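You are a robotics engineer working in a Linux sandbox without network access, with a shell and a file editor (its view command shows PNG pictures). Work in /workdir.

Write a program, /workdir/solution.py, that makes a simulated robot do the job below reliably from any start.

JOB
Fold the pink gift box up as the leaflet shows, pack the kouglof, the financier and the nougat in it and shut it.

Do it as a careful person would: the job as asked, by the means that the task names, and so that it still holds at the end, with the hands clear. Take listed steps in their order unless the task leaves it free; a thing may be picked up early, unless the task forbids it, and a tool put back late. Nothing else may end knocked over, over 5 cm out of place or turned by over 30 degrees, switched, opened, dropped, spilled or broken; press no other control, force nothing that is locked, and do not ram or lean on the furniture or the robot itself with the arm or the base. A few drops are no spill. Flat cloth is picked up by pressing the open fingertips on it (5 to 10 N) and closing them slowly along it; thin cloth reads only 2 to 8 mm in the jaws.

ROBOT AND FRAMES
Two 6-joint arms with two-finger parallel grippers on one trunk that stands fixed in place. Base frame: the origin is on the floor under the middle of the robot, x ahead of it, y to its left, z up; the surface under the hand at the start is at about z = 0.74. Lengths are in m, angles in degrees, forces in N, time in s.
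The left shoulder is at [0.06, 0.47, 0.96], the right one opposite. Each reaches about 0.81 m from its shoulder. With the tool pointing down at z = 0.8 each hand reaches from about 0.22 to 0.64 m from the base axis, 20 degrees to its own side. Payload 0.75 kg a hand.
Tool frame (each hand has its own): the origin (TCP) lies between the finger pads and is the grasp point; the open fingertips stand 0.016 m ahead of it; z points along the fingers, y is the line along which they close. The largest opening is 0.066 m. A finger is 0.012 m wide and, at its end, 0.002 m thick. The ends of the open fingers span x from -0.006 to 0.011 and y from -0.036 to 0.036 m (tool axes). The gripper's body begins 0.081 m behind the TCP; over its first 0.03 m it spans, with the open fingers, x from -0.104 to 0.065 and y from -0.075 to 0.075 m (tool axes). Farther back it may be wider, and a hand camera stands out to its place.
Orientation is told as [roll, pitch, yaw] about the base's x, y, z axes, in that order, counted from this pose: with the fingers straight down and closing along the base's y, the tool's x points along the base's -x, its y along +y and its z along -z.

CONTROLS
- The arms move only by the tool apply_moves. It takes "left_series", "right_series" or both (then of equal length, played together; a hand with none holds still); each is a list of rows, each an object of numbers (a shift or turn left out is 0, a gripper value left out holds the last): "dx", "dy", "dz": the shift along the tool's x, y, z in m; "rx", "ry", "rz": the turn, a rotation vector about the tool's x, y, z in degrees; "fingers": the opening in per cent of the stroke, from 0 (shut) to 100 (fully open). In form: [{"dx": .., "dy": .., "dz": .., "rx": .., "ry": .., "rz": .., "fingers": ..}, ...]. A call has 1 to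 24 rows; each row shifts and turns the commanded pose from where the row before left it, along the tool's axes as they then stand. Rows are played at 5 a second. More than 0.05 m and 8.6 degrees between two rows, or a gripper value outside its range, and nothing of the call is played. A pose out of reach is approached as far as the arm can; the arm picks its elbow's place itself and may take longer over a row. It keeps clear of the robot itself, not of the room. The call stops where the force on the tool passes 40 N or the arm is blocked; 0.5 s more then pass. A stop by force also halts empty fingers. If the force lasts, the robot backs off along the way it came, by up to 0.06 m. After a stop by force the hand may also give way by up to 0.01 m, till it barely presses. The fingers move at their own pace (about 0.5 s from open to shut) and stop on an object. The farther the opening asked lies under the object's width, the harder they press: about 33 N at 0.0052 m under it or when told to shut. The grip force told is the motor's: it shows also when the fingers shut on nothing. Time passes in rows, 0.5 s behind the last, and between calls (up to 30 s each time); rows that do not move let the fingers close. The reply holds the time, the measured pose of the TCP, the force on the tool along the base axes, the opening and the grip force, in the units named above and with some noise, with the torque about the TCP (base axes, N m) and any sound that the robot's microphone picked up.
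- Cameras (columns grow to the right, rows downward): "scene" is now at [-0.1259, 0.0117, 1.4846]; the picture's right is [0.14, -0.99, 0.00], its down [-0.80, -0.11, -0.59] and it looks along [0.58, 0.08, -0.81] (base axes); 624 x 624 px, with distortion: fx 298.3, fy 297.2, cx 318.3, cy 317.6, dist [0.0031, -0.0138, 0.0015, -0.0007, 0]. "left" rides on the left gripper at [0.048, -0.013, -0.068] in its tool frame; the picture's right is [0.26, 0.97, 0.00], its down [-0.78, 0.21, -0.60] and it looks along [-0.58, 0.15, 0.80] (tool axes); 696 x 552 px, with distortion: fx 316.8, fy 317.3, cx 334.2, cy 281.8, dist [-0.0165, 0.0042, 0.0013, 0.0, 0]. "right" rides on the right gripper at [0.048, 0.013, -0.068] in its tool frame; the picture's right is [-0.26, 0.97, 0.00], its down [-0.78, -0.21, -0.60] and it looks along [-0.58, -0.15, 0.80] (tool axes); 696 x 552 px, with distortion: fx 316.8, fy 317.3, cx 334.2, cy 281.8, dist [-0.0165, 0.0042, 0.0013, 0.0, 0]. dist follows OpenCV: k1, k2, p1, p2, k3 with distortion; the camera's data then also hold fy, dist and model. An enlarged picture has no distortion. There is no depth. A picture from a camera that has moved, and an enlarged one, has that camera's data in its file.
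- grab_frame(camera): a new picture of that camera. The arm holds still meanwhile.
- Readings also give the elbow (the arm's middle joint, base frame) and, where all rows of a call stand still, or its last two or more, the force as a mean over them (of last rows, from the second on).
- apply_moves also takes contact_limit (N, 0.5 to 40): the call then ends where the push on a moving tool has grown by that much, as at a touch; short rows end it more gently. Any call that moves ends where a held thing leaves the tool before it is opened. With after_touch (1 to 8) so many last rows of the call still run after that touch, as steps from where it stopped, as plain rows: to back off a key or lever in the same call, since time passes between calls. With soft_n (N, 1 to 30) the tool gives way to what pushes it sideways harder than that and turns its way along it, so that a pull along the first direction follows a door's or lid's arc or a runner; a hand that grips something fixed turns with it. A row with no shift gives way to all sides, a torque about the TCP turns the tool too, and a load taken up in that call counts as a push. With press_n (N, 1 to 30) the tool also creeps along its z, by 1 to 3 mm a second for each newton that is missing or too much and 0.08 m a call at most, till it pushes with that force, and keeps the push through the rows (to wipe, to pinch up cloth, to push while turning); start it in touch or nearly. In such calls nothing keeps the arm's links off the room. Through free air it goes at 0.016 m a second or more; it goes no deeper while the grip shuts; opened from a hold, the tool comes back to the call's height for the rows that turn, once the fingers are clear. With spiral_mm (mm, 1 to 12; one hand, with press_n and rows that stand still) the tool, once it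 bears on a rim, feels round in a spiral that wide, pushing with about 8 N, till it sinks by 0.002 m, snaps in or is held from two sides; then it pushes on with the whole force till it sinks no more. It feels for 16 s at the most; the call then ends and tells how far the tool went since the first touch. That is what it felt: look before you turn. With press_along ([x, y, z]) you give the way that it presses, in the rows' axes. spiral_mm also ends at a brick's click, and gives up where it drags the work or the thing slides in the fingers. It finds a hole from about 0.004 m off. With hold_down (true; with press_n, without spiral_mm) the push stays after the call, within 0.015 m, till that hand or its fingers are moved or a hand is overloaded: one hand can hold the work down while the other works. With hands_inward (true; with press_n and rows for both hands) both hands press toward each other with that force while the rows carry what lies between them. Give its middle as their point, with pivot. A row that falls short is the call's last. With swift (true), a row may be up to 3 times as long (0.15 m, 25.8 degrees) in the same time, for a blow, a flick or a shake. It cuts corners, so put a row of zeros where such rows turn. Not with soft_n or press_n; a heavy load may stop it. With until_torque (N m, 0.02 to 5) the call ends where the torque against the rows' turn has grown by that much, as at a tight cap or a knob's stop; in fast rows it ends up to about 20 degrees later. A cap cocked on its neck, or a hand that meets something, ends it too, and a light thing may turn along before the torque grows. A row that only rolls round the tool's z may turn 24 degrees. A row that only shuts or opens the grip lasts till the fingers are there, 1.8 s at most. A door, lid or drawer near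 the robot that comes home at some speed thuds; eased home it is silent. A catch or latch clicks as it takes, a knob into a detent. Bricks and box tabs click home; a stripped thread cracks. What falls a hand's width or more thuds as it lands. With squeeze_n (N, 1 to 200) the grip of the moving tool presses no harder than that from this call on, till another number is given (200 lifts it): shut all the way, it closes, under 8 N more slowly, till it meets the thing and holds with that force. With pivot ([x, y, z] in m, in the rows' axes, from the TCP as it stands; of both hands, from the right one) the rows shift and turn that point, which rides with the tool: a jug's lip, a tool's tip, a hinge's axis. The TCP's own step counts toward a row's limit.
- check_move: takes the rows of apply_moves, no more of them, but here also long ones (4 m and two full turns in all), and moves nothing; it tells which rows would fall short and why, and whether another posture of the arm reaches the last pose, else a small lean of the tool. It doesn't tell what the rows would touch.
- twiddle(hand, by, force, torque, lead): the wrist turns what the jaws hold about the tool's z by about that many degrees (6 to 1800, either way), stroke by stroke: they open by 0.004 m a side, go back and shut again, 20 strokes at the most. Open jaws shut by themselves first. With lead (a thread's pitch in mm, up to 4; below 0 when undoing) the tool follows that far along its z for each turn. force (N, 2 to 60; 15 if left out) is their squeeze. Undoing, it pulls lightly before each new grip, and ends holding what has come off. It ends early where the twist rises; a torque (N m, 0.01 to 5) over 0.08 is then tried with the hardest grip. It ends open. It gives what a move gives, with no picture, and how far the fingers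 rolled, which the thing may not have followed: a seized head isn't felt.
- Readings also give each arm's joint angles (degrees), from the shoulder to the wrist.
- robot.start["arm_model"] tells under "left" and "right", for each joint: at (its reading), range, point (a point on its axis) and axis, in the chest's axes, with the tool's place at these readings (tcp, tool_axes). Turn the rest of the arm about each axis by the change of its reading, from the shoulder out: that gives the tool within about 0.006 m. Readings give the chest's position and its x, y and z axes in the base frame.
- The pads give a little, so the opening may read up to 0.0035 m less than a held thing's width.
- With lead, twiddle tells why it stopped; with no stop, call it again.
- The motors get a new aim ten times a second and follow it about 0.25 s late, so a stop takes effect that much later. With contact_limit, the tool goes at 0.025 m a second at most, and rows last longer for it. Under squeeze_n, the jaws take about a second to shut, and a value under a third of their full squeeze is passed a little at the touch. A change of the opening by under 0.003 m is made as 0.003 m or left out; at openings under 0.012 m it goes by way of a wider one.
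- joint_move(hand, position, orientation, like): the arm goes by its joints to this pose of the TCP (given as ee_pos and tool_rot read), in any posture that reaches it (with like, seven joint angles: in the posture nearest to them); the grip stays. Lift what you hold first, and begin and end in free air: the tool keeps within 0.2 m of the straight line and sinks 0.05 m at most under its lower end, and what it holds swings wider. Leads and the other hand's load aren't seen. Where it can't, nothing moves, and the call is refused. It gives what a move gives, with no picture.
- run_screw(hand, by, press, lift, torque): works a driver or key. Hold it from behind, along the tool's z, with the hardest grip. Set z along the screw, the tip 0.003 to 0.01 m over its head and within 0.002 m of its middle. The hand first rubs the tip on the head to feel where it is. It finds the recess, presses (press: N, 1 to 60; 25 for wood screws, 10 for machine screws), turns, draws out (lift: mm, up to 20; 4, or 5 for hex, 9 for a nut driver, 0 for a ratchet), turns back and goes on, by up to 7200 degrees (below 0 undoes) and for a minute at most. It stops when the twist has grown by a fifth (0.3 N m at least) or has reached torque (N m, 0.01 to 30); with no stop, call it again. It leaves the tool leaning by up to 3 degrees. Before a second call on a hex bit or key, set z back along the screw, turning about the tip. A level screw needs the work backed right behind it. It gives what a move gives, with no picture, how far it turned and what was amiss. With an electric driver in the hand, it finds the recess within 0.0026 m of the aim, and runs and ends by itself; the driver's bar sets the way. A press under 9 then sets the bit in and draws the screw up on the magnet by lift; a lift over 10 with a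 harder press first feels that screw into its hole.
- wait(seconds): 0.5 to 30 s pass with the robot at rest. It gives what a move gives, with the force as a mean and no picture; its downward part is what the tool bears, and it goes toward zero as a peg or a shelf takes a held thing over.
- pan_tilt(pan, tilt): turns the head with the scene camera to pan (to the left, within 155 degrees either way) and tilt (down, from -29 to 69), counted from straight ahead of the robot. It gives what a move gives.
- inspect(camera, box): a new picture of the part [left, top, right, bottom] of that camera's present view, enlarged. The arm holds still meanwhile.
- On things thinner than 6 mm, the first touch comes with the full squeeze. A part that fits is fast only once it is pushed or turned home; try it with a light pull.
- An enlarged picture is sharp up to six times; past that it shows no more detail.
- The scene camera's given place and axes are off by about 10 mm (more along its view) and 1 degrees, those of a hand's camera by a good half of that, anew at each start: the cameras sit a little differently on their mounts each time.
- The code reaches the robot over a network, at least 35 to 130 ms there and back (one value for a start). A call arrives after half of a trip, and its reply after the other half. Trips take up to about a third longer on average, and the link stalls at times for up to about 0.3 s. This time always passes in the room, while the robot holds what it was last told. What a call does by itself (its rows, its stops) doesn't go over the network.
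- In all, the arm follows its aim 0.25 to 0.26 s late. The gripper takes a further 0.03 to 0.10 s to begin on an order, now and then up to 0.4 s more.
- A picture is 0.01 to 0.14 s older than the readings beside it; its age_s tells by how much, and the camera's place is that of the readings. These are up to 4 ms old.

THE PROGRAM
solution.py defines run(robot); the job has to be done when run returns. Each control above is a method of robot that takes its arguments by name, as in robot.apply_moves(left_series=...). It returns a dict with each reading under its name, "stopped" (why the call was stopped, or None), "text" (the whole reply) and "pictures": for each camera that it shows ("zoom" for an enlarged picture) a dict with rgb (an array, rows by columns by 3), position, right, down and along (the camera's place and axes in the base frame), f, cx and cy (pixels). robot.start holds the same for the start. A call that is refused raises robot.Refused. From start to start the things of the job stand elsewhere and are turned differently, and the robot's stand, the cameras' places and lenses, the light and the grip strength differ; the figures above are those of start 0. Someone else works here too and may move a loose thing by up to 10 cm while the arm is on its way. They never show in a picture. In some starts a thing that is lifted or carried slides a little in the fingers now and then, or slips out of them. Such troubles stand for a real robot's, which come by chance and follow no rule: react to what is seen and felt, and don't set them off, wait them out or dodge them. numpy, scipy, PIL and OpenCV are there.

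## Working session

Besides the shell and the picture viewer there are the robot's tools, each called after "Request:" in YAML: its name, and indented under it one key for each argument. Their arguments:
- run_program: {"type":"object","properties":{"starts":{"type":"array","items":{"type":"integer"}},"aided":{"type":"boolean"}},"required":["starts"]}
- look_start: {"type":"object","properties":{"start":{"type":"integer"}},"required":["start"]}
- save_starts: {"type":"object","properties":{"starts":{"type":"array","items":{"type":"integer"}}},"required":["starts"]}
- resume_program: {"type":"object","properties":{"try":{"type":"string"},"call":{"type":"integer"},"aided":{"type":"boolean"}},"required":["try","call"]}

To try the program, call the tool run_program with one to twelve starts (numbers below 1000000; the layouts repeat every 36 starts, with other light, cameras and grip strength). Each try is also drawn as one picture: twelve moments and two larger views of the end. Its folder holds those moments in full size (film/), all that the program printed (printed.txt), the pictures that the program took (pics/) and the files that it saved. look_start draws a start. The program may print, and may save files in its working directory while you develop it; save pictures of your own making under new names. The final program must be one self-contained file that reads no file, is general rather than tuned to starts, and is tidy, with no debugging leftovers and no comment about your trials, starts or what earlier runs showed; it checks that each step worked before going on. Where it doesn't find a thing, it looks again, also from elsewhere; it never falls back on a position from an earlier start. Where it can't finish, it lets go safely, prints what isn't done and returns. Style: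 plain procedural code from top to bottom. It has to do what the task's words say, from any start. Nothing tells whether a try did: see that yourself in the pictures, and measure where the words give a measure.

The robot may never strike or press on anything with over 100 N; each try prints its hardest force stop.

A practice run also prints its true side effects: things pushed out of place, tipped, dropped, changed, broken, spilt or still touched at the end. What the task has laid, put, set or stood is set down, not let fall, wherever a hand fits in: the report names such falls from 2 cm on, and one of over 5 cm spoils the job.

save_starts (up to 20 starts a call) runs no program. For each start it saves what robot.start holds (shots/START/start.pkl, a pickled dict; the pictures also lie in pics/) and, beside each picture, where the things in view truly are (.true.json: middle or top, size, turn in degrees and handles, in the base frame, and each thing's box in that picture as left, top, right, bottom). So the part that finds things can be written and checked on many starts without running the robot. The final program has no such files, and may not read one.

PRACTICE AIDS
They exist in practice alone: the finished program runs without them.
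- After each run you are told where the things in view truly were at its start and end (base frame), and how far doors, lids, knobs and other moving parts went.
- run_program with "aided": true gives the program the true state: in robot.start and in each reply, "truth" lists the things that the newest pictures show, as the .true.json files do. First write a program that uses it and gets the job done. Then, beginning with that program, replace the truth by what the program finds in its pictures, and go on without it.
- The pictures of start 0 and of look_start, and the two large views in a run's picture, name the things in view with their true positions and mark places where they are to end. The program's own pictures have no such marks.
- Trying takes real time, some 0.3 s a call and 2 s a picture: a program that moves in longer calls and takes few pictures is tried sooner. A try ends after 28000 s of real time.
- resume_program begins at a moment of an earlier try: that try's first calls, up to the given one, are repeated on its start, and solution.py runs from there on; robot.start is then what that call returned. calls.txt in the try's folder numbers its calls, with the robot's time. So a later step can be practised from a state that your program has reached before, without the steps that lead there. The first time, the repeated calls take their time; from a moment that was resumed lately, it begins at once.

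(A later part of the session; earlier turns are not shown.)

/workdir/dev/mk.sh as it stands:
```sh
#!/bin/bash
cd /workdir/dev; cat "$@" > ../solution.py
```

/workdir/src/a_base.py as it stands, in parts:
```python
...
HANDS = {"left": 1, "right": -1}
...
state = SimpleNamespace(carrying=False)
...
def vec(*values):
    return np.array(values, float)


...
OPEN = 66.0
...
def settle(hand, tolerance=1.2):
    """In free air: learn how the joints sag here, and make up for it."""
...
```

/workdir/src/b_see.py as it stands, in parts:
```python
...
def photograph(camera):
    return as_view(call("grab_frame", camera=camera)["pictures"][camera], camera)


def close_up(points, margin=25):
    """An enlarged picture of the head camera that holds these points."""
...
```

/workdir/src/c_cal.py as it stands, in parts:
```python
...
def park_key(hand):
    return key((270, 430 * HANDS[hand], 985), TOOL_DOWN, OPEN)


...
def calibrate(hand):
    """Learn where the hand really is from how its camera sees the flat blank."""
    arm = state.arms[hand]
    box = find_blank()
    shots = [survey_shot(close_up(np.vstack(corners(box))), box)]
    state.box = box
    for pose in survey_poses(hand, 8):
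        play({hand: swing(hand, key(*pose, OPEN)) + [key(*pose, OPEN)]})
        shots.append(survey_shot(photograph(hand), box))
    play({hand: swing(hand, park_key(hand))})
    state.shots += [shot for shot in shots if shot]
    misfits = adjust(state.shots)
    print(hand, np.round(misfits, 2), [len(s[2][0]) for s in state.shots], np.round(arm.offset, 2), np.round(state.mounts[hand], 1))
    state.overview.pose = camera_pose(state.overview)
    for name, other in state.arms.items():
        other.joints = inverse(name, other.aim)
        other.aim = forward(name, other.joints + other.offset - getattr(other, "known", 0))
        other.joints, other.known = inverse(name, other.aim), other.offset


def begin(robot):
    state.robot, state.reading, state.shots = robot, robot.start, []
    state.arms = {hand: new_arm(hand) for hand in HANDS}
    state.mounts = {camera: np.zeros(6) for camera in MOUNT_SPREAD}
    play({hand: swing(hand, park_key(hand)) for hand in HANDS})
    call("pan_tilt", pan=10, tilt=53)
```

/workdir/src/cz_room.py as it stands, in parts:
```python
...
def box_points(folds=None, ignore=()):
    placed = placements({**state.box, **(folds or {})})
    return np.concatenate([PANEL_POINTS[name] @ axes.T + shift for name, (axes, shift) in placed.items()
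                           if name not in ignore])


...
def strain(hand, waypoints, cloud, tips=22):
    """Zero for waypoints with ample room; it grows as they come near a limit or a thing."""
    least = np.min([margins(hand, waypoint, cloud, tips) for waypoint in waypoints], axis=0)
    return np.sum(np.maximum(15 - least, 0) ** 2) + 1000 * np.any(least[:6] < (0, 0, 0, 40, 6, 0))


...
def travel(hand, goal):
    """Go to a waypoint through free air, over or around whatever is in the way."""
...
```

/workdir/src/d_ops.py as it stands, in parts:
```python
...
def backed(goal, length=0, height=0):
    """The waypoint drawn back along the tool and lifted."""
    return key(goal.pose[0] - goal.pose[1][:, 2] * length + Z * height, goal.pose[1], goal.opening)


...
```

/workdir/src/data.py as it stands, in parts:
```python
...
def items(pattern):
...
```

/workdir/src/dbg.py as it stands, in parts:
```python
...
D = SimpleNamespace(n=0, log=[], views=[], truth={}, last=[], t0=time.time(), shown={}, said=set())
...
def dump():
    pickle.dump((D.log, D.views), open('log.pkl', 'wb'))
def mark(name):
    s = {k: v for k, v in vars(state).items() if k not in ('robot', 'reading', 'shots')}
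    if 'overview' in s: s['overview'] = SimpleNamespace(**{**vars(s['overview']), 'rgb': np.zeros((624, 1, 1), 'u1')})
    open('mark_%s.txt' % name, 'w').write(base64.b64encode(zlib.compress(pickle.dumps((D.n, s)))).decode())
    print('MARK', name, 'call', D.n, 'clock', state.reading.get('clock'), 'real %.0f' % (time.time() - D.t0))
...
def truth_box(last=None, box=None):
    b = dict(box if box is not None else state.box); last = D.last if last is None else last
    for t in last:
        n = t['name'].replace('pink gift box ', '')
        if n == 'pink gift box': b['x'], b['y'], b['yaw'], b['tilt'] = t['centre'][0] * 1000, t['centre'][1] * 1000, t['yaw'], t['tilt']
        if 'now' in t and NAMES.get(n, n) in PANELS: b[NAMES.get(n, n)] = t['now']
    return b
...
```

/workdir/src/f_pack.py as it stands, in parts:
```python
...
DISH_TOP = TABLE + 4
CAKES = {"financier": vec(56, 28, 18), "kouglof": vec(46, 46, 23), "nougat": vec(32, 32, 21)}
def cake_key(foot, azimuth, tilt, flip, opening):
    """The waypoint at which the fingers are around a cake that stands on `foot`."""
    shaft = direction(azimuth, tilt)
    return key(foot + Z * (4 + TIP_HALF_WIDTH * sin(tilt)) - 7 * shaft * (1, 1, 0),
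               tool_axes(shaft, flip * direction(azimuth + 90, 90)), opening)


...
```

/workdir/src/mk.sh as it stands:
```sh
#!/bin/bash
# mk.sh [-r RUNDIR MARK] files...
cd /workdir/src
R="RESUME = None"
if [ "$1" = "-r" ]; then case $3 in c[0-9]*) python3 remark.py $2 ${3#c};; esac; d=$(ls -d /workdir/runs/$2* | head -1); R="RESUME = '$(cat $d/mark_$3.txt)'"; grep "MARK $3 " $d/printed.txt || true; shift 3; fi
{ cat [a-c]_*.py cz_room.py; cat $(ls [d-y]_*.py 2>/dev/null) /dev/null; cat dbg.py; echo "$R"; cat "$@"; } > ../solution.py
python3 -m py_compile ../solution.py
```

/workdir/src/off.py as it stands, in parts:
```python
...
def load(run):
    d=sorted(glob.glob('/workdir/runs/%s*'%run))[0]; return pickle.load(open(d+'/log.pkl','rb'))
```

```bash
cd /workdir/src; for f in t9 t12 t13 t14 t15 t16 t17 t18 t19; do echo "--- $f"; cat $f.py; done; echo; cat dry.py lay.py data.py v1.py
```

```text
--- t9
def edge(w):
    b=truth_box(); A,s=placements({**b,'x':0,'y':0,'yaw':0})['flap']; p=s+A@vec(0,260.8,1.5); return vec(p[1]-51.5,p[2]-TABLE-1.5)
def run(robot):
    try:
        restore(robot); hand='left'
        w=crease_frame('back',20,(-1,0,0),25); R=209.3
        arrive(hand, w((R + 9, 4), 83, OPEN, 1))
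        move(hand, w((R + 9, -1.5), 83, OPEN, 1, (0, -1)), w((R, -1.5), 83, OPEN, 1, (-5, -1)), step=3)
        P=lambda a:w(polar(R-a/8, a) + polar(1.5, a - 90), 83, OPEN, 1, polar(-5, a))
        move(hand,*[P(a) for a in (0,.5,1.2,2.5,4,6,8,10,12,14,16)]); st(hand,w,['back','lid','flap'],16)
        for a in(24,31):
            move(hand,*[P(x) for x in range(a-6,a+1,2)]); st(hand,w,['back','lid','flap'],a)
        rest(5); st(hand,w,['back','lid','flap'],a)
        move(hand,*[P(x) for x in range(29,10,-3)],w(polar(R+12,8),83,OPEN,1)); look(); mark('p')
        e=vec(205,30) if DRY else edge(w); print(e); a0=math.degrees(math.atan2(e[1],e[0]))
        if e[1]<12: return
        low=max(3,e[1]-24)
        move(hand,w((e[0]+10,low),78,OPEN,1),w((e[0]-(e[1]-low)*.2,low),78,OPEN,1),step=6)
        def path(a):
            el=np.interp(a,(a0,35,60,100),(78,60,60,90)); depth=np.interp(a,(a0,40),(e[1]-low,25))
            tip=polar(R-3,a)-polar(depth,max(el,a))
            return w(tip+polar(1.5,a-90),el,OPEN,1,polar(2.5,max(a,50)+90))
        for lo,hi in((a0,30),(30,45),(45,60),(60,90),(90,120),(120,138)):
            move('left',*[path(a) for a in np.arange(lo+3,hi+1,3)],step=15); st(hand,w,['back','lid','flap'],hi)
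            if not DRY and truth_box()['back']<hi/4: return
        rest(8)
        move('left',*[path(a) for a in np.arange(138,60,-6)]); let_go('left'); look(); mark('back')
    except Trouble as e: print('TROUBLE',e)
    finally: dump()
--- t12
def run(robot):
    try:
        restore(robot); hand='left'
        hold_floor('right',135,5,27,(-15,0,-30),(30,36,42,47),(-90,)); fold_front(); look(); mark('front')
        let_go('right',80,20); hold_floor('left',-30,0,25,(-90,180,-135),(8,14,20),(0,)); look(); mark('hl')
        for wall in('front','back'): fold_ear('right',wall); look()
        mark('ears')
        raise_side('right'); look(); mark('raised')
    except Trouble as e: print('TROUBLE',e)
    finally: dump()
--- t13
def run(robot):
    try:
        restore(robot)
        hold_floor('left',-65,0,22,(-90,180,-135),(8,14,20),(0,180)); roll_over('right'); look(); mark('rolled')
        let_go('left',60,20); hold_floor('right',30,0,25,(0,-45,-90),(8,14,20,26),(180,0,-90,90)); look(); mark('hr')
        for wall in('front','back'): fold_ear('left',wall); look()
        mark('lears'); raise_side('left'); look(); mark('lraised')
        roll_over('left'); look(); let_go('right',60,20); mark('tray')
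    except Trouble as e: print('TROUBLE',e)
    finally: dump()
--- t14
def run(robot):
    try:
        restore(robot); hand='right'
        crease_top(hand); look(); mark('top')
        roll_over(hand,True); look(); mark('rolled')
    except Trouble as e: print('TROUBLE',e)
    finally: dump()
--- t15
def square_walls(hand):
    """Press on both ears' edges and draw them together, which pulls the front and back walls upright."""
    out = -HANDS[hand]
    def plan(azimuth, tilt, camera):
        axes = stance(azimuth, tilt, camera)
        return [key(at(out * 106.5, 0, z), axes, opening, -Z * newtons)
                for z, opening, newtons in ((68, 64, 0), (56, 64, 0), (54, 64, 10), (52, 54, 12), (49, 44, 12), (45, 32, 12))]
    keys = plan(*easiest(hand, plan, (0, 180), (0, 8, 16), (0, 180), ignore=[hand + " front ear", hand + " back ear"]))
    arrive(hand, keys[0], 0, 50)
    w = crease_frame(hand + " outer", 0, 90)
    for k in keys[1:]:
        move(hand, k, k, step=3); SP(hand, w, 'sq')
    move(hand, backed(here(hand), 0, 25), step=10); SP(hand, w, 'off')
    move(hand, backed(here(hand), 0, 50))

def roll2(hand):
    def plan(w):
        def rolled(angle, reach, elevation, push):
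            tip = vec(-6.9, 58.1) + polar(reach, angle) + polar(1.5, angle - 90)
            return w(tip, elevation, (2.5 - tip[0]) / sin(elevation), -1, push)
        return [w((70, 52), 48, 28, -1), *[w(polar(76, a), 48, 28, -1, polar(2.5, a + 90)) for a in (45, 60, 75, 90)],
                w((-8, 74), 50, 28, -1, (-4, -3)), w((-15, 68), 52, 28, -1, (-3, -8)), w((-18, 59), 52, 28, -1, (-1, -9)),
                rolled(230, 14, 54, (0, -9)), rolled(245, 20, 66, (0, -8)), rolled(258, 27, 80, (0, -6))]
    w = side_frame(hand, plan)
    keys = plan(w)
    arrive(hand, keys[0], 50, 0)
    move(hand, *keys[1:5], step=6, angle=4); SP(hand, w, 'up')
    for k in keys[5:]:
        move(hand, k, step=3, angle=3); SP(hand, w, 'roll')
    move(hand, w((1.5, 33), 90, 15, 1, (0, -2))); SP(hand,w,'15')
    move(hand, *[w((-3.5, 33), 90, 0, 0, (0, -3))] * 4, squeeze_n=12); SP(hand,w,'shut')
    for z,f in ((29,12),(24,16)):
        move(hand, w((-3.5, z), 90, 0, 0, (0, -f)), step=2); SP(hand,w,'down')
    move(hand, w((-3.5, 28), 90, 10), w((-3.5, 28), 90, 26), w((-3.5, 75), 90, 26), squeeze_n=200)

def run(robot):
    try:
        restore(robot); hand='right'
        square_walls(hand); look(); mark('sq')
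        move(hand, backed(here(hand), 0, 0)); travel(hand, key(at(190,0,150), stance(0,30,-90), 28))
        hold_floor('left',-65,0,22,(-90,180,-135),(8,14,20),(0,180)); look(); mark('held')
        roll2(hand); look(); mark('rolled')
    except Trouble as e: print('TROUBLE',e)
    finally: dump()
--- t16
def run(robot):
    try:
        restore(robot)
        travel('left',park_key('left')); let_go('right',60,20); travel('right',park_key('right'))
        hold_floor('left',-50,-5,22,(180,-155,-135),(8,14,20),(90,0,-90)); look(); mark('hl')
        hand='right'
        bend_wing(hand); look(); mark('bw'); pinch_wing(hand); look(); mark('rwing')
        bend_flap(hand); look(); mark('flap')
        travel('right',park_key('right')); let_go('left',60,20); travel('left',park_key('left')); look(); mark('open')
        state.overview=photograph('scene'); close_up(np.array([(586,-151,750),(435,-205,750)]),200)
    except Trouble as e: print('TROUBLE',e)
    finally: dump()
--- t17
def cake_truth(name):
    if DRY: return {'kouglof':vec(586,-151,744),'financier':vec(510,-178,744),'nougat':vec(435,-205,744)}[name],110
    close_up(np.array([(586,-151,750),(435,-205,750)]),120); t=D.truth[name]
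    return vec(t['centre'][0]*1000+8,t['centre'][1]*1000+2,DISH_TOP),t['yaw']
def run(robot):
    global WT
    try:
        restore(robot)
        let_go('right',60,20); travel('right',park_key('right'))
        hold_floor('left',-20,-8,22,(-135,180,-90),(8,14,0),(180,90,0,-90)); look(); mark('hl')
        hand='right'; WT=(85,)
        bend_wing(hand); look(); mark('bw'); pinch_wing(hand); look(); mark('rwing')
        travel('right',park_key('right')); let_go('left',60,20)
        carry(345,70,-55); travel('left',park_key('left')); look(); mark('open')
        for name in PLACES:
            pack(name,*cake_truth(name)); look()
        travel('right',park_key('right')); carry(345,110,-85)
        mark('packed')
        hold_wall(); look(); mark('hw'); bend_flap('left'); look(); mark('flap'); shut_lid(); look(); mark('shut')
    except Trouble as e: print('TROUBLE',e)
    finally: dump()
--- t18
def cake_truth(name):
    if DRY: return {'kouglof':vec(586,-151,744),'financier':vec(510,-178,744),'nougat':vec(435,-205,744)}[name],110
    close_up(np.array([(586,-151,750),(435,-205,750)]),120); t=D.truth[name]
    return vec(t['centre'][0]*1000+8,t['centre'][1]*1000+2,DISH_TOP),t['yaw']
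def run(robot):
    try:
        restore(robot)
        for name in PLACES:
            pack(name,*cake_truth(name))
        travel('right',park_key('right')); look(); carry(345,110,-85); travel('left',park_key('left')); look()
        mark('packed')
        hold_wall(); look(); mark('hw'); bend_flap('left'); look(); mark('flap'); shut_lid(); look(); mark('shut')
        let_go('right',60,20); travel('right',park_key('right')); travel('left',park_key('left')); rest(20); look()
    except Trouble as e: print('TROUBLE',e)
    finally: dump()
--- t19
def run(robot):
    try:
        restore(robot)
        hold_wall(); look(); tell('right'); mark('hw'); bend_flap('left'); look(); mark('flap'); shut_lid(); look(); mark('shut')
        travel('right',park_key('right')); travel('left',park_key('left')); rest(20); look(); rest(30); look()
    except Trouble as e: print('TROUBLE',e)
    finally: dump()

# dry run of ../solution.py: kinematics only.  usage: dry.py [python statements run after restore]
import sys,os,traceback
os.chdir('/tmp'); G={'__name__':'sol'}
chk=open('/workdir/src/chk.py').read()
exec(open('/workdir/solution.py').read(),G); exec(chk[chk.index('def block'):],G); globals().update(G)
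LEAF=float(os.environ.get('LEAF',700)); seen={}
class R: start={'left_ee_pos':0,'clock':0}
def where():
    f=[x for x in traceback.extract_stack() if x.filename=='<string>']
    return ' '.join('%s:%d'%(x.name,x.lineno) for x in f[:3] if x.name not in('move','play'))
def fplay(paths,**o):
    n=max(map(len,paths.values())); w=where()
    for i in range(n):
        for h,rows in paths.items():
            r=rows[min(i,len(rows)-1)]; a=state.arms[h]; a.aim,a.push,a.opening=r.pose,r.push,r.opening
            q=inverse(h,r.pose); m=np.minimum(q-JOINT_LOW,JOINT_HIGH-q); m[4]+=3
            def note(k,v,x=''):
                if (w,h[0],k) not in seen or v<seen[w,h[0],k][0]: seen[w,h[0],k]=(v,x)
            if not m.min()>4: note('joint',np.nan_to_num(m.min(),nan=-999),(q.round(),r.pose[0].round()))
            if (i%3==0 or i==n-1) and 'drag' not in w:
                other=G['here']([x for x in HANDS if x!=h][0])
                for s in G['check'](h,r,state.box,[p for p in PANELS if not os.environ.get('BOX')],other,8,LEAF).split('] ')[1].split(', '):
                    if s: note(s.rsplit(' ',1)[0],float(s.rsplit(' ',1)[1]))
nop=lambda *a,**k:None
def flean(h,n,drop=0): G['move'](h,key(state.arms[h].aim[0]-Z*drop,state.arms[h].aim[1],None,Z*(2-n)))
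G.update(play=fplay,actual=lambda h:state.arms[h].aim,force=lambda h:-state.arms[h].push,gap=lambda h:state.arms[h].opening,lean=flean,
         call=lambda *a,**k:{'text':'','stopped':None},**{k:nop for k in('look','mark','tell','dump','peek','st','settle','insist','close_up','photograph')})
_lv=G['level']; G['level']=lambda h,w,r:(G['arrive'](h,w((r,0),86,OPEN,1)),(87,0))[1]
_r=G['reachable']; _sw=G['swing']
def restore(robot):
    G_restore(robot); exec(' '.join(sys.argv[1:]),G)
G_restore=G['restore']; G['restore']=restore; G['DRY']=True
G['run'](R)
last=None
for (w,h,k),(v,x) in seen.items():
    print(('\n'+w+' '+h+':' if (w,h)!=last else ''),k,'%.0f'%v,*x,end=';'); last=w,h
print()
import json,glob,pickle
exec(open('/workdir/src/chk.py').read())
LAY={}
for s in range(20):
    T={}
    for f in glob.glob('/workdir/shots/%d/pics/*.true.json'%s):
        for t in json.load(open(f))['things']: T[t['name']]=t
    b=T['pink gift box']; f=T['financier']; c=np.array(f['centre'][:2])*1000
    k,n=[np.array(T[x]['centre'][:2])*1000 for x in('kouglof','nougat')]; a=unit(k-n); w=vec(-a[1],a[0])
    LAY[s]=dict(box=(b['centre'][0]*1000,b['centre'][1]*1000,b['yaw']),dish=np.array([c+i*130*a+j*55*w for i,j in((1,1),(1,-1),(-1,-1),(-1,1))]),cakes=[k,c,n],yaw=f['yaw'])
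def clear(box,dish):
    P=np.concatenate([np.linspace(p,q,30) for p,q in zip(dish,np.roll(dish,-1,0))]); P=np.c_[P,np.full(len(P),TABLE+1.5)]; pl=placements(box)
    return min(to_panel(P,box,n,pl) for n in PANELS if abs(pl[n][0][2,2])>.9)
if __name__=='__main__':
  for s,L in LAY.items():
    r=[]
    for x,yaw in((385,-90),(340,-90),(385,-105),(325,-64)):
        b={**flat_box(x,0,yaw),'back':0 if yaw==-64 else 90}
        y=300
        while y>0 and clear({**b,'y':y},L['dish'])>15: y-=10
        r.append(y+10)
    print(s,np.round(L['box']),'dish',np.round(L['cakes'][1]),'%4.0f'%L['yaw'],'min y',r,'cake dist',[round(np.linalg.norm(c-(60,-470))) for c in L['cakes']])
# dataset of head close-ups with truth
import pickle,glob,os
exec(open('/workdir/solution.py').read())
state.arms={h:SimpleNamespace(offset=np.zeros(6)) for h in HANDS}
def items(pattern):
    for d in sorted(glob.glob('/workdir/runs/'+pattern)):
        if not os.path.exists(d+'/log.pkl'): continue
        log,views=pickle.load(open(d+'/log.pkl','rb')); tb=None
        for n,cam,pic,r,box,last,m,o in views:
            if not box: continue
            tb=truth_box(last,tb or box)
            if cam!='scene' or not any(t['name']=='pink gift box' for t in last): continue
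            state.mounts=m; v=_as_view(pic,'scene'); v.name='%s#%d'%(d.split('/')[-1].replace('_start','.'),n); v.belief=box; v.reading=r
            t=dict(tb); t.pop('tilt',0); v.truth=t; v.last=last
            yield v
def shifted(t): return {**t,'x':t['x']+8,'y':t['y']+2}
import pickle,glob,json
exec(open('/workdir/src/chk.py').read())
state.mounts={'scene':np.zeros(6)}
def sview(s):
    st=pickle.load(open('/workdir/shots/%d/start.pkl'%s,'rb')); return as_view(st['pictures']['scene'],'scene')
def top(v,cell=3.5,z=TABLE):
    gy,gx=np.meshgrid(np.arange(650,-450,-cell),np.arange(850,60,-cell))
    return sample(v.rgb,project(v,np.dstack([gx,gy,np.full_like(gx,z)])))
if __name__=='__main__':
    im=[cv2.putText(top(sview(s)).clip(0,255).astype('u1').copy(),str(s),(3,14),0,.5,(0,255,0),2) for s in range(20)]
    cv2.imwrite('/tmp/m.png',np.vstack([np.hstack(im[i:i+4]) for i in range(0,20,4)])[...,::-1])
```

```bash
cd /workdir; ls; ls runs | tail -5; ls shots/8 shots/8/pics; python3 -c "
import json
for t in json.load(open('shots/8/pics/000_scene.true.json')) if True else []:
    print(t)
" 2>&1 | cut -c1-330 | head -50; cd src; python3 lay.py
```

```text
__pycache__
dev
pics
runs
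shots
solution.py
src
start0
064_start8
065_start8
066_start8
067_start8
068_start8
shots/8:
pics
start.pkl

shots/8/pics:
000_left.json
000_left.png
000_left.true.json
000_right.json
000_right.png
000_right.true.json
000_scene.json
000_scene.png
000_scene.true.json
time_s
things
0 [ 347.  216. -121.] dish [ 365. -113.]  116 min y [230, 210, 210, 210] cake dist [544, 470, 398]
1 [319. 148. -77.] dish [ 410. -235.]  110 min y [80, 70, 60, 60] cake dist [500, 422, 345]
2 [326. 110. -89.] dish [ 513. -229.]   97 min y [70, 60, 60, 60] cake dist [588, 513, 438]
3 [305. 180. -99.] dish [462. -85.]  -81 min y [220, 210, 210, 210] cake dist [493, 557, 624]
4 [347. 188. -55.] dish [ 404. -231.]  -92 min y [80, 80, 80, 70] cake dist [358, 419, 485]
5 [388. 157. -80.] dish [ 554. -155.]   98 min y [130, 10, 30, 120] cake dist [659, 586, 514]
6 [376. 142. -71.] dish [ 412. -244.]   97 min y [60, 60, 60, 60] cake dist [492, 418, 348]
7 [ 244.  147. -112.] dish [ 360. -209.]  107 min y [120, 110, 110, 100] cake dist [471, 398, 326]
8 [377. 146. -91.] dish [ 510. -178.]  110 min y [100, 90, 90, 80] cake dist [615, 536, 459]
9 [247. 174. -94.] dish [ 463. -121.]  -92 min y [190, 190, 190, 180] cake dist [478, 533, 594]
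10 [218.  32. -80.] dish [ 420. -259.]   64 min y [90, 100, 90, 70] cake dist [466, 417, 379]
11 [318. 246. -98.] dish [ 548. -138.]   14 min y [10, 10, 10, 190] cake dist [568, 590, 622]
12 [285.  36. -77.] dish [ 515. -241.]    7 min y [130, 10, 10, 100] cake dist [488, 509, 541]
13 [455. 234. -52.] dish [502. -99.]   65 min y [260, 230, 200, 240] cake dist [615, 577, 549]
14 [346. 164. -97.] dish [ 531. -146.]   -2 min y [10, 10, 10, 190] cake dist [529, 572, 623]
15 [313. 247. -62.] dish [439. -88.]  -84 min y [220, 210, 210, 210] cake dist [478, 538, 602]
16 [381. 310. -92.] dish [396. -99.]   70 min y [230, 250, 230, 210] cake dist [536, 501, 476]
17 [ 264.  135. -117.] dish [ 349. -213.]  116 min y [140, 120, 110, 120] cake dist [464, 387, 310]
18 [ 353.  270. -114.] dish [412. -77.]  -97 min y [240, 240, 240, 230] cake dist [486, 528, 578]
19 [ 295.  251. -100.] dish [ 398. -114.]   53 min y [250, 260, 260, 220] cake dist [505, 491, 488]
```

```bash
cd /workdir; python3 -c "
import json
for t in json.load(open('shots/8/pics/000_scene.true.json'))['things']:
    print(t)
" 2>&1 | cut -c1-260 | grep -v 'pink gift box [a-z]' | head -30; cd src; cat chk.py | head -12; cat smap.py
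```

```text
{'name': 'pink gift box', 'centre': [0.377, 0.146, 0.741], 'size': [0.216, 0.103, 0.003], 'yaw': -91.0, 'tilt': 0, 'foot_top_z': [0.74, 0.743], 'box': [225, 279, 302, 310]}
{'name': 'kouglof', 'centre': [0.586, -0.151, 0.755], 'size': [0.046, 0.046, 0.023], 'yaw': 110.0, 'tilt': 0, 'foot_top_z': [0.744, 0.767], 'box': [353, 235, 367, 247]}
{'name': 'financier', 'centre': [0.51, -0.178, 0.753], 'size': [0.056, 0.028, 0.018], 'yaw': 110.0, 'tilt': 0, 'foot_top_z': [0.744, 0.762], 'box': [361, 251, 381, 264]}
{'name': 'nougat', 'centre': [0.435, -0.205, 0.754], 'size': [0.032, 0.032, 0.021], 'yaw': 110.0, 'tilt': 0, 'foot_top_z': [0.744, 0.765], 'box': [375, 269, 390, 283]}
# offline: reach and clearance
exec(open('/workdir/src/a_base.py').read()); exec(open('/workdir/src/b_see.py').read())
np.set_printoptions(linewidth=200, suppress=True, precision=0)
state.arms={h:SimpleNamespace(offset=np.zeros(6)) for h in HANDS}
def block(x,y,d,n=9):
    g=[np.linspace(a,b,max(2,int(abs(b-a)/n)+1)) for a,b in(x,y,d)]
    P=np.array(list(itertools.product(*g))); s=np.any([(P[:,i]==g[i][0])|(P[:,i]==g[i][-1]) for i in range(3)],0)
    return P[s]*(1,1,-1)
def parts(opening):
    F=[]
    for d in np.arange(0,98,4.):
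        hw=6.25+21.75*min(d,71)/71; t=2+min(d,71)*0.4
# strain map of an op over box poses. usage: smap.py "op call" xs ys yaws "folds dict"
import sys,os
os.chdir('/tmp'); G={'__name__':'sol'}
exec(open('/workdir/solution.py').read(),G); globals().update(G)
class Done(Exception): pass
def fe(hand,plan,*choices,ignore=(),folds=None):
    cloud=box_points(folds,ignore); o=list(itertools.product(*choices))
    s=[strain(hand,plan(*x),cloud)+8*i/len(o) for i,x in enumerate(o)]; i=int(np.argmin(s))
    m=np.min([margins(hand,k,cloud,22) for k in plan(*o[i])],axis=0); j=int(np.argmin(m))
    raise Done('%s%.0f%s'%(MN[j],m[j],str(o[i]).replace(' ','') if os.environ.get('V') else ''))
G['easiest']=fe; G['DRY']=True
state.arms={h:SimpleNamespace(offset=np.zeros(6),aim=park_key(h).pose) for h in HANDS}; state.obstacles=np.array([[2000,0,0.]])
TRAY=dict(front=89,back=89,lid=-25,flap=14,**{s+p:a for s in HANDS for p,a in((' outer',90),(' top',88),(' inner',92),(' front ear',89),(' back ear',89))})
xs,ys,ws=[eval(a) for a in sys.argv[2:5]]; F=eval(sys.argv[5]) if len(sys.argv)>5 else TRAY
for op in sys.argv[1].split(';'):
  print(op)
  for x in xs:
    for y in ys:
        r=[]
        for w in ws:
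            state.box={**flat_box(x,y,w),**F}
            try: exec(op,G)
            except Done as e: r.append(str(e))
        print('  ',x,y,*['%-9s'%s for s in r])
```

```bash
cd /workdir/src; ./mk.sh t19.py; python3 v1.py; ls -la /tmp/m.png
```

```text
-rw-r--r-- 1 agent agent 1877537 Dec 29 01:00 /tmp/m.png
```

View /tmp/m.png

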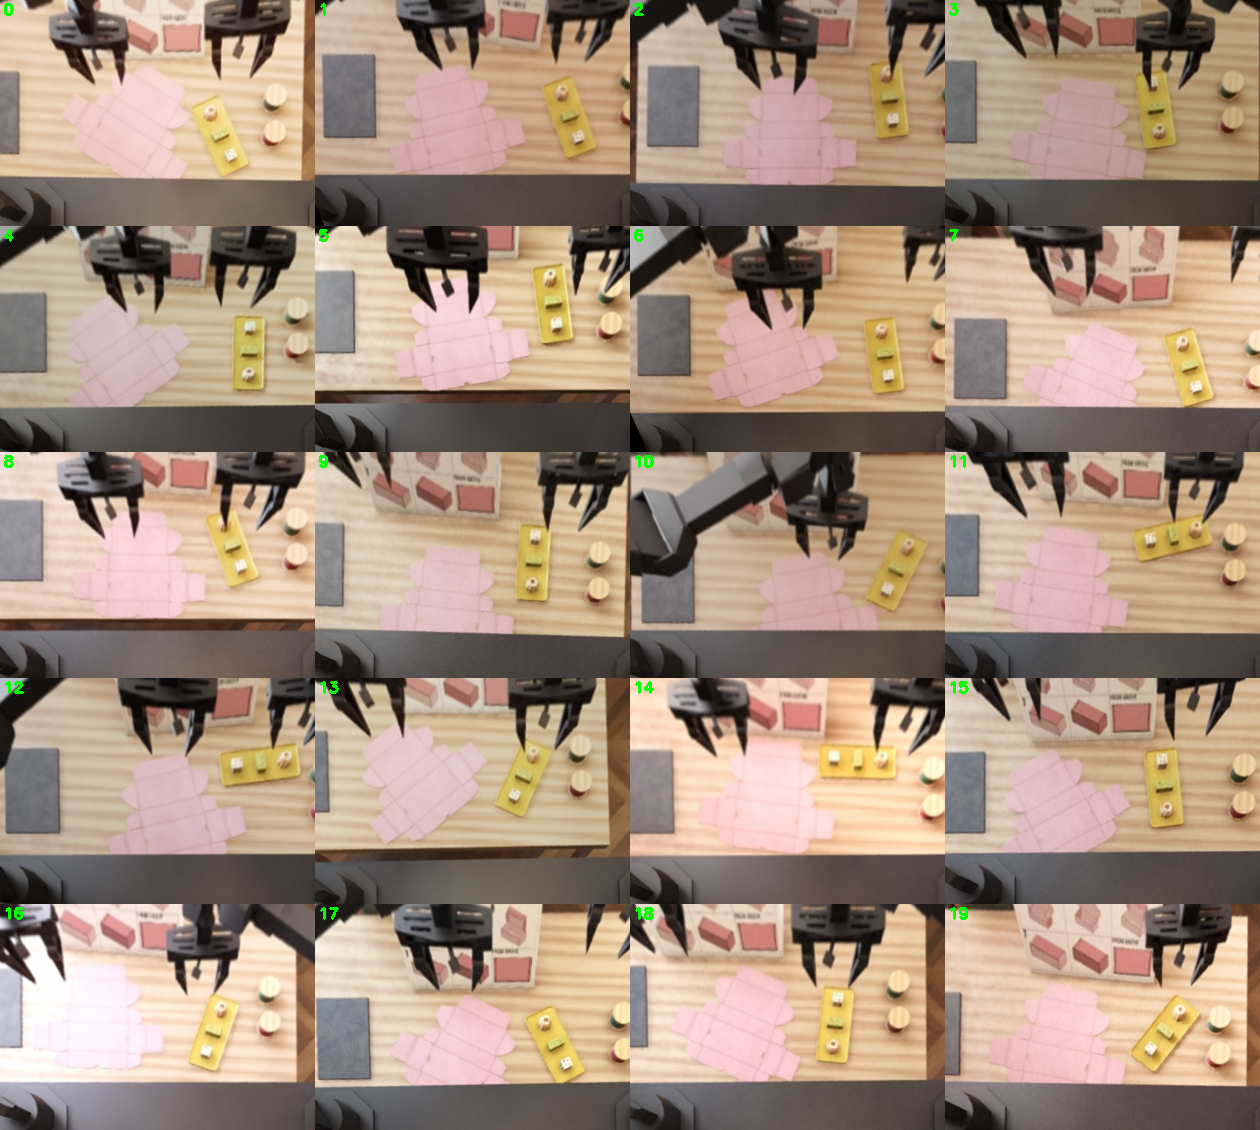

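```bash
cd /workdir/src; python3 - <<'E'
s=open('dbg.py').read()
s=s.replace("'rgb': np.zeros((624, 1, 1), 'u1')})","'rgb': np.zeros((624, 1, 1), 'u1'), 'colours': None})")
open('dbg.py','w').write(s)
s=open('c_cal.py').read()
s=s.replace("""    print(hand, np.round(misfits, 2), [len(s[2][0]) for s in state.shots], np.round(arm.offset, 2), np.round(state.mounts[hand], 1))
""","""    print(hand, len(state.shots), 'misfit %.2f %.2f' % (np.median(misfits), max(misfits)), np.round(arm.offset, 1))
""")
open('c_cal.py','w').write(s)
E
cat > t20.py <<'E'
def run(robot):
    global note
    note=lambda *a:None
    try:
        D.said={None}; begin(robot); state.obstacles=np.array([[2000,0,0.]])
        for hand in HANDS:
            try: calibrate(hand)
            except Trouble as e: print('TROUBLE',e)
        state.overview=photograph('scene'); t=truth_box()
        print('off',np.round([state.box[k]-t[k] for k in('x','y','yaw')],1)); mark('cal')
        C={n:(vec(*D.truth[n]['centre'][:2],0)*1000+Z*DISH_TOP,D.truth[n]['yaw']) for n in CAKES}
        close_up(np.array([c for c,_ in C.values()]),120)
        for n,(foot,yaw) in C.items():
            cloud=box_points()
            keys=[backed(cake_key(foot,a,22,f,min(OPEN,CAKES[n][1]+22)),0,55) for a in yaw+np.arange(0,360,{"financier":180,"kouglof":30,"nougat":90}[n]) for f in(1,-1)]
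            k=min(keys,key=lambda k:strain('right',[k],cloud,12))
            travel('right',k); settle('right'); photograph('right')
        travel('right',park_key('right')); photograph('scene')
    except Trouble as e: print('TROUBLE',e)
    finally: dump()
E
sed -i "s/odd = \[l for l in odd if 'heard' in l or re.sub(r'\[-\\\\d.\]+', '', l)\[:40\] not in D.said\]/odd = [l for l in odd if 'heard' in l]/" dbg.py; grep -n "odd = " dbg.py; ./mk.sh t20.py
```

```text
17:        odd = [l for l in r['text'].split('\n') if l.strip() and l.split(':')[0] not in r and not l.startswith(('left_', 'right_', 'left joints', 'right joints'))]
18:        odd = [l for l in odd if 'heard' in l]
```

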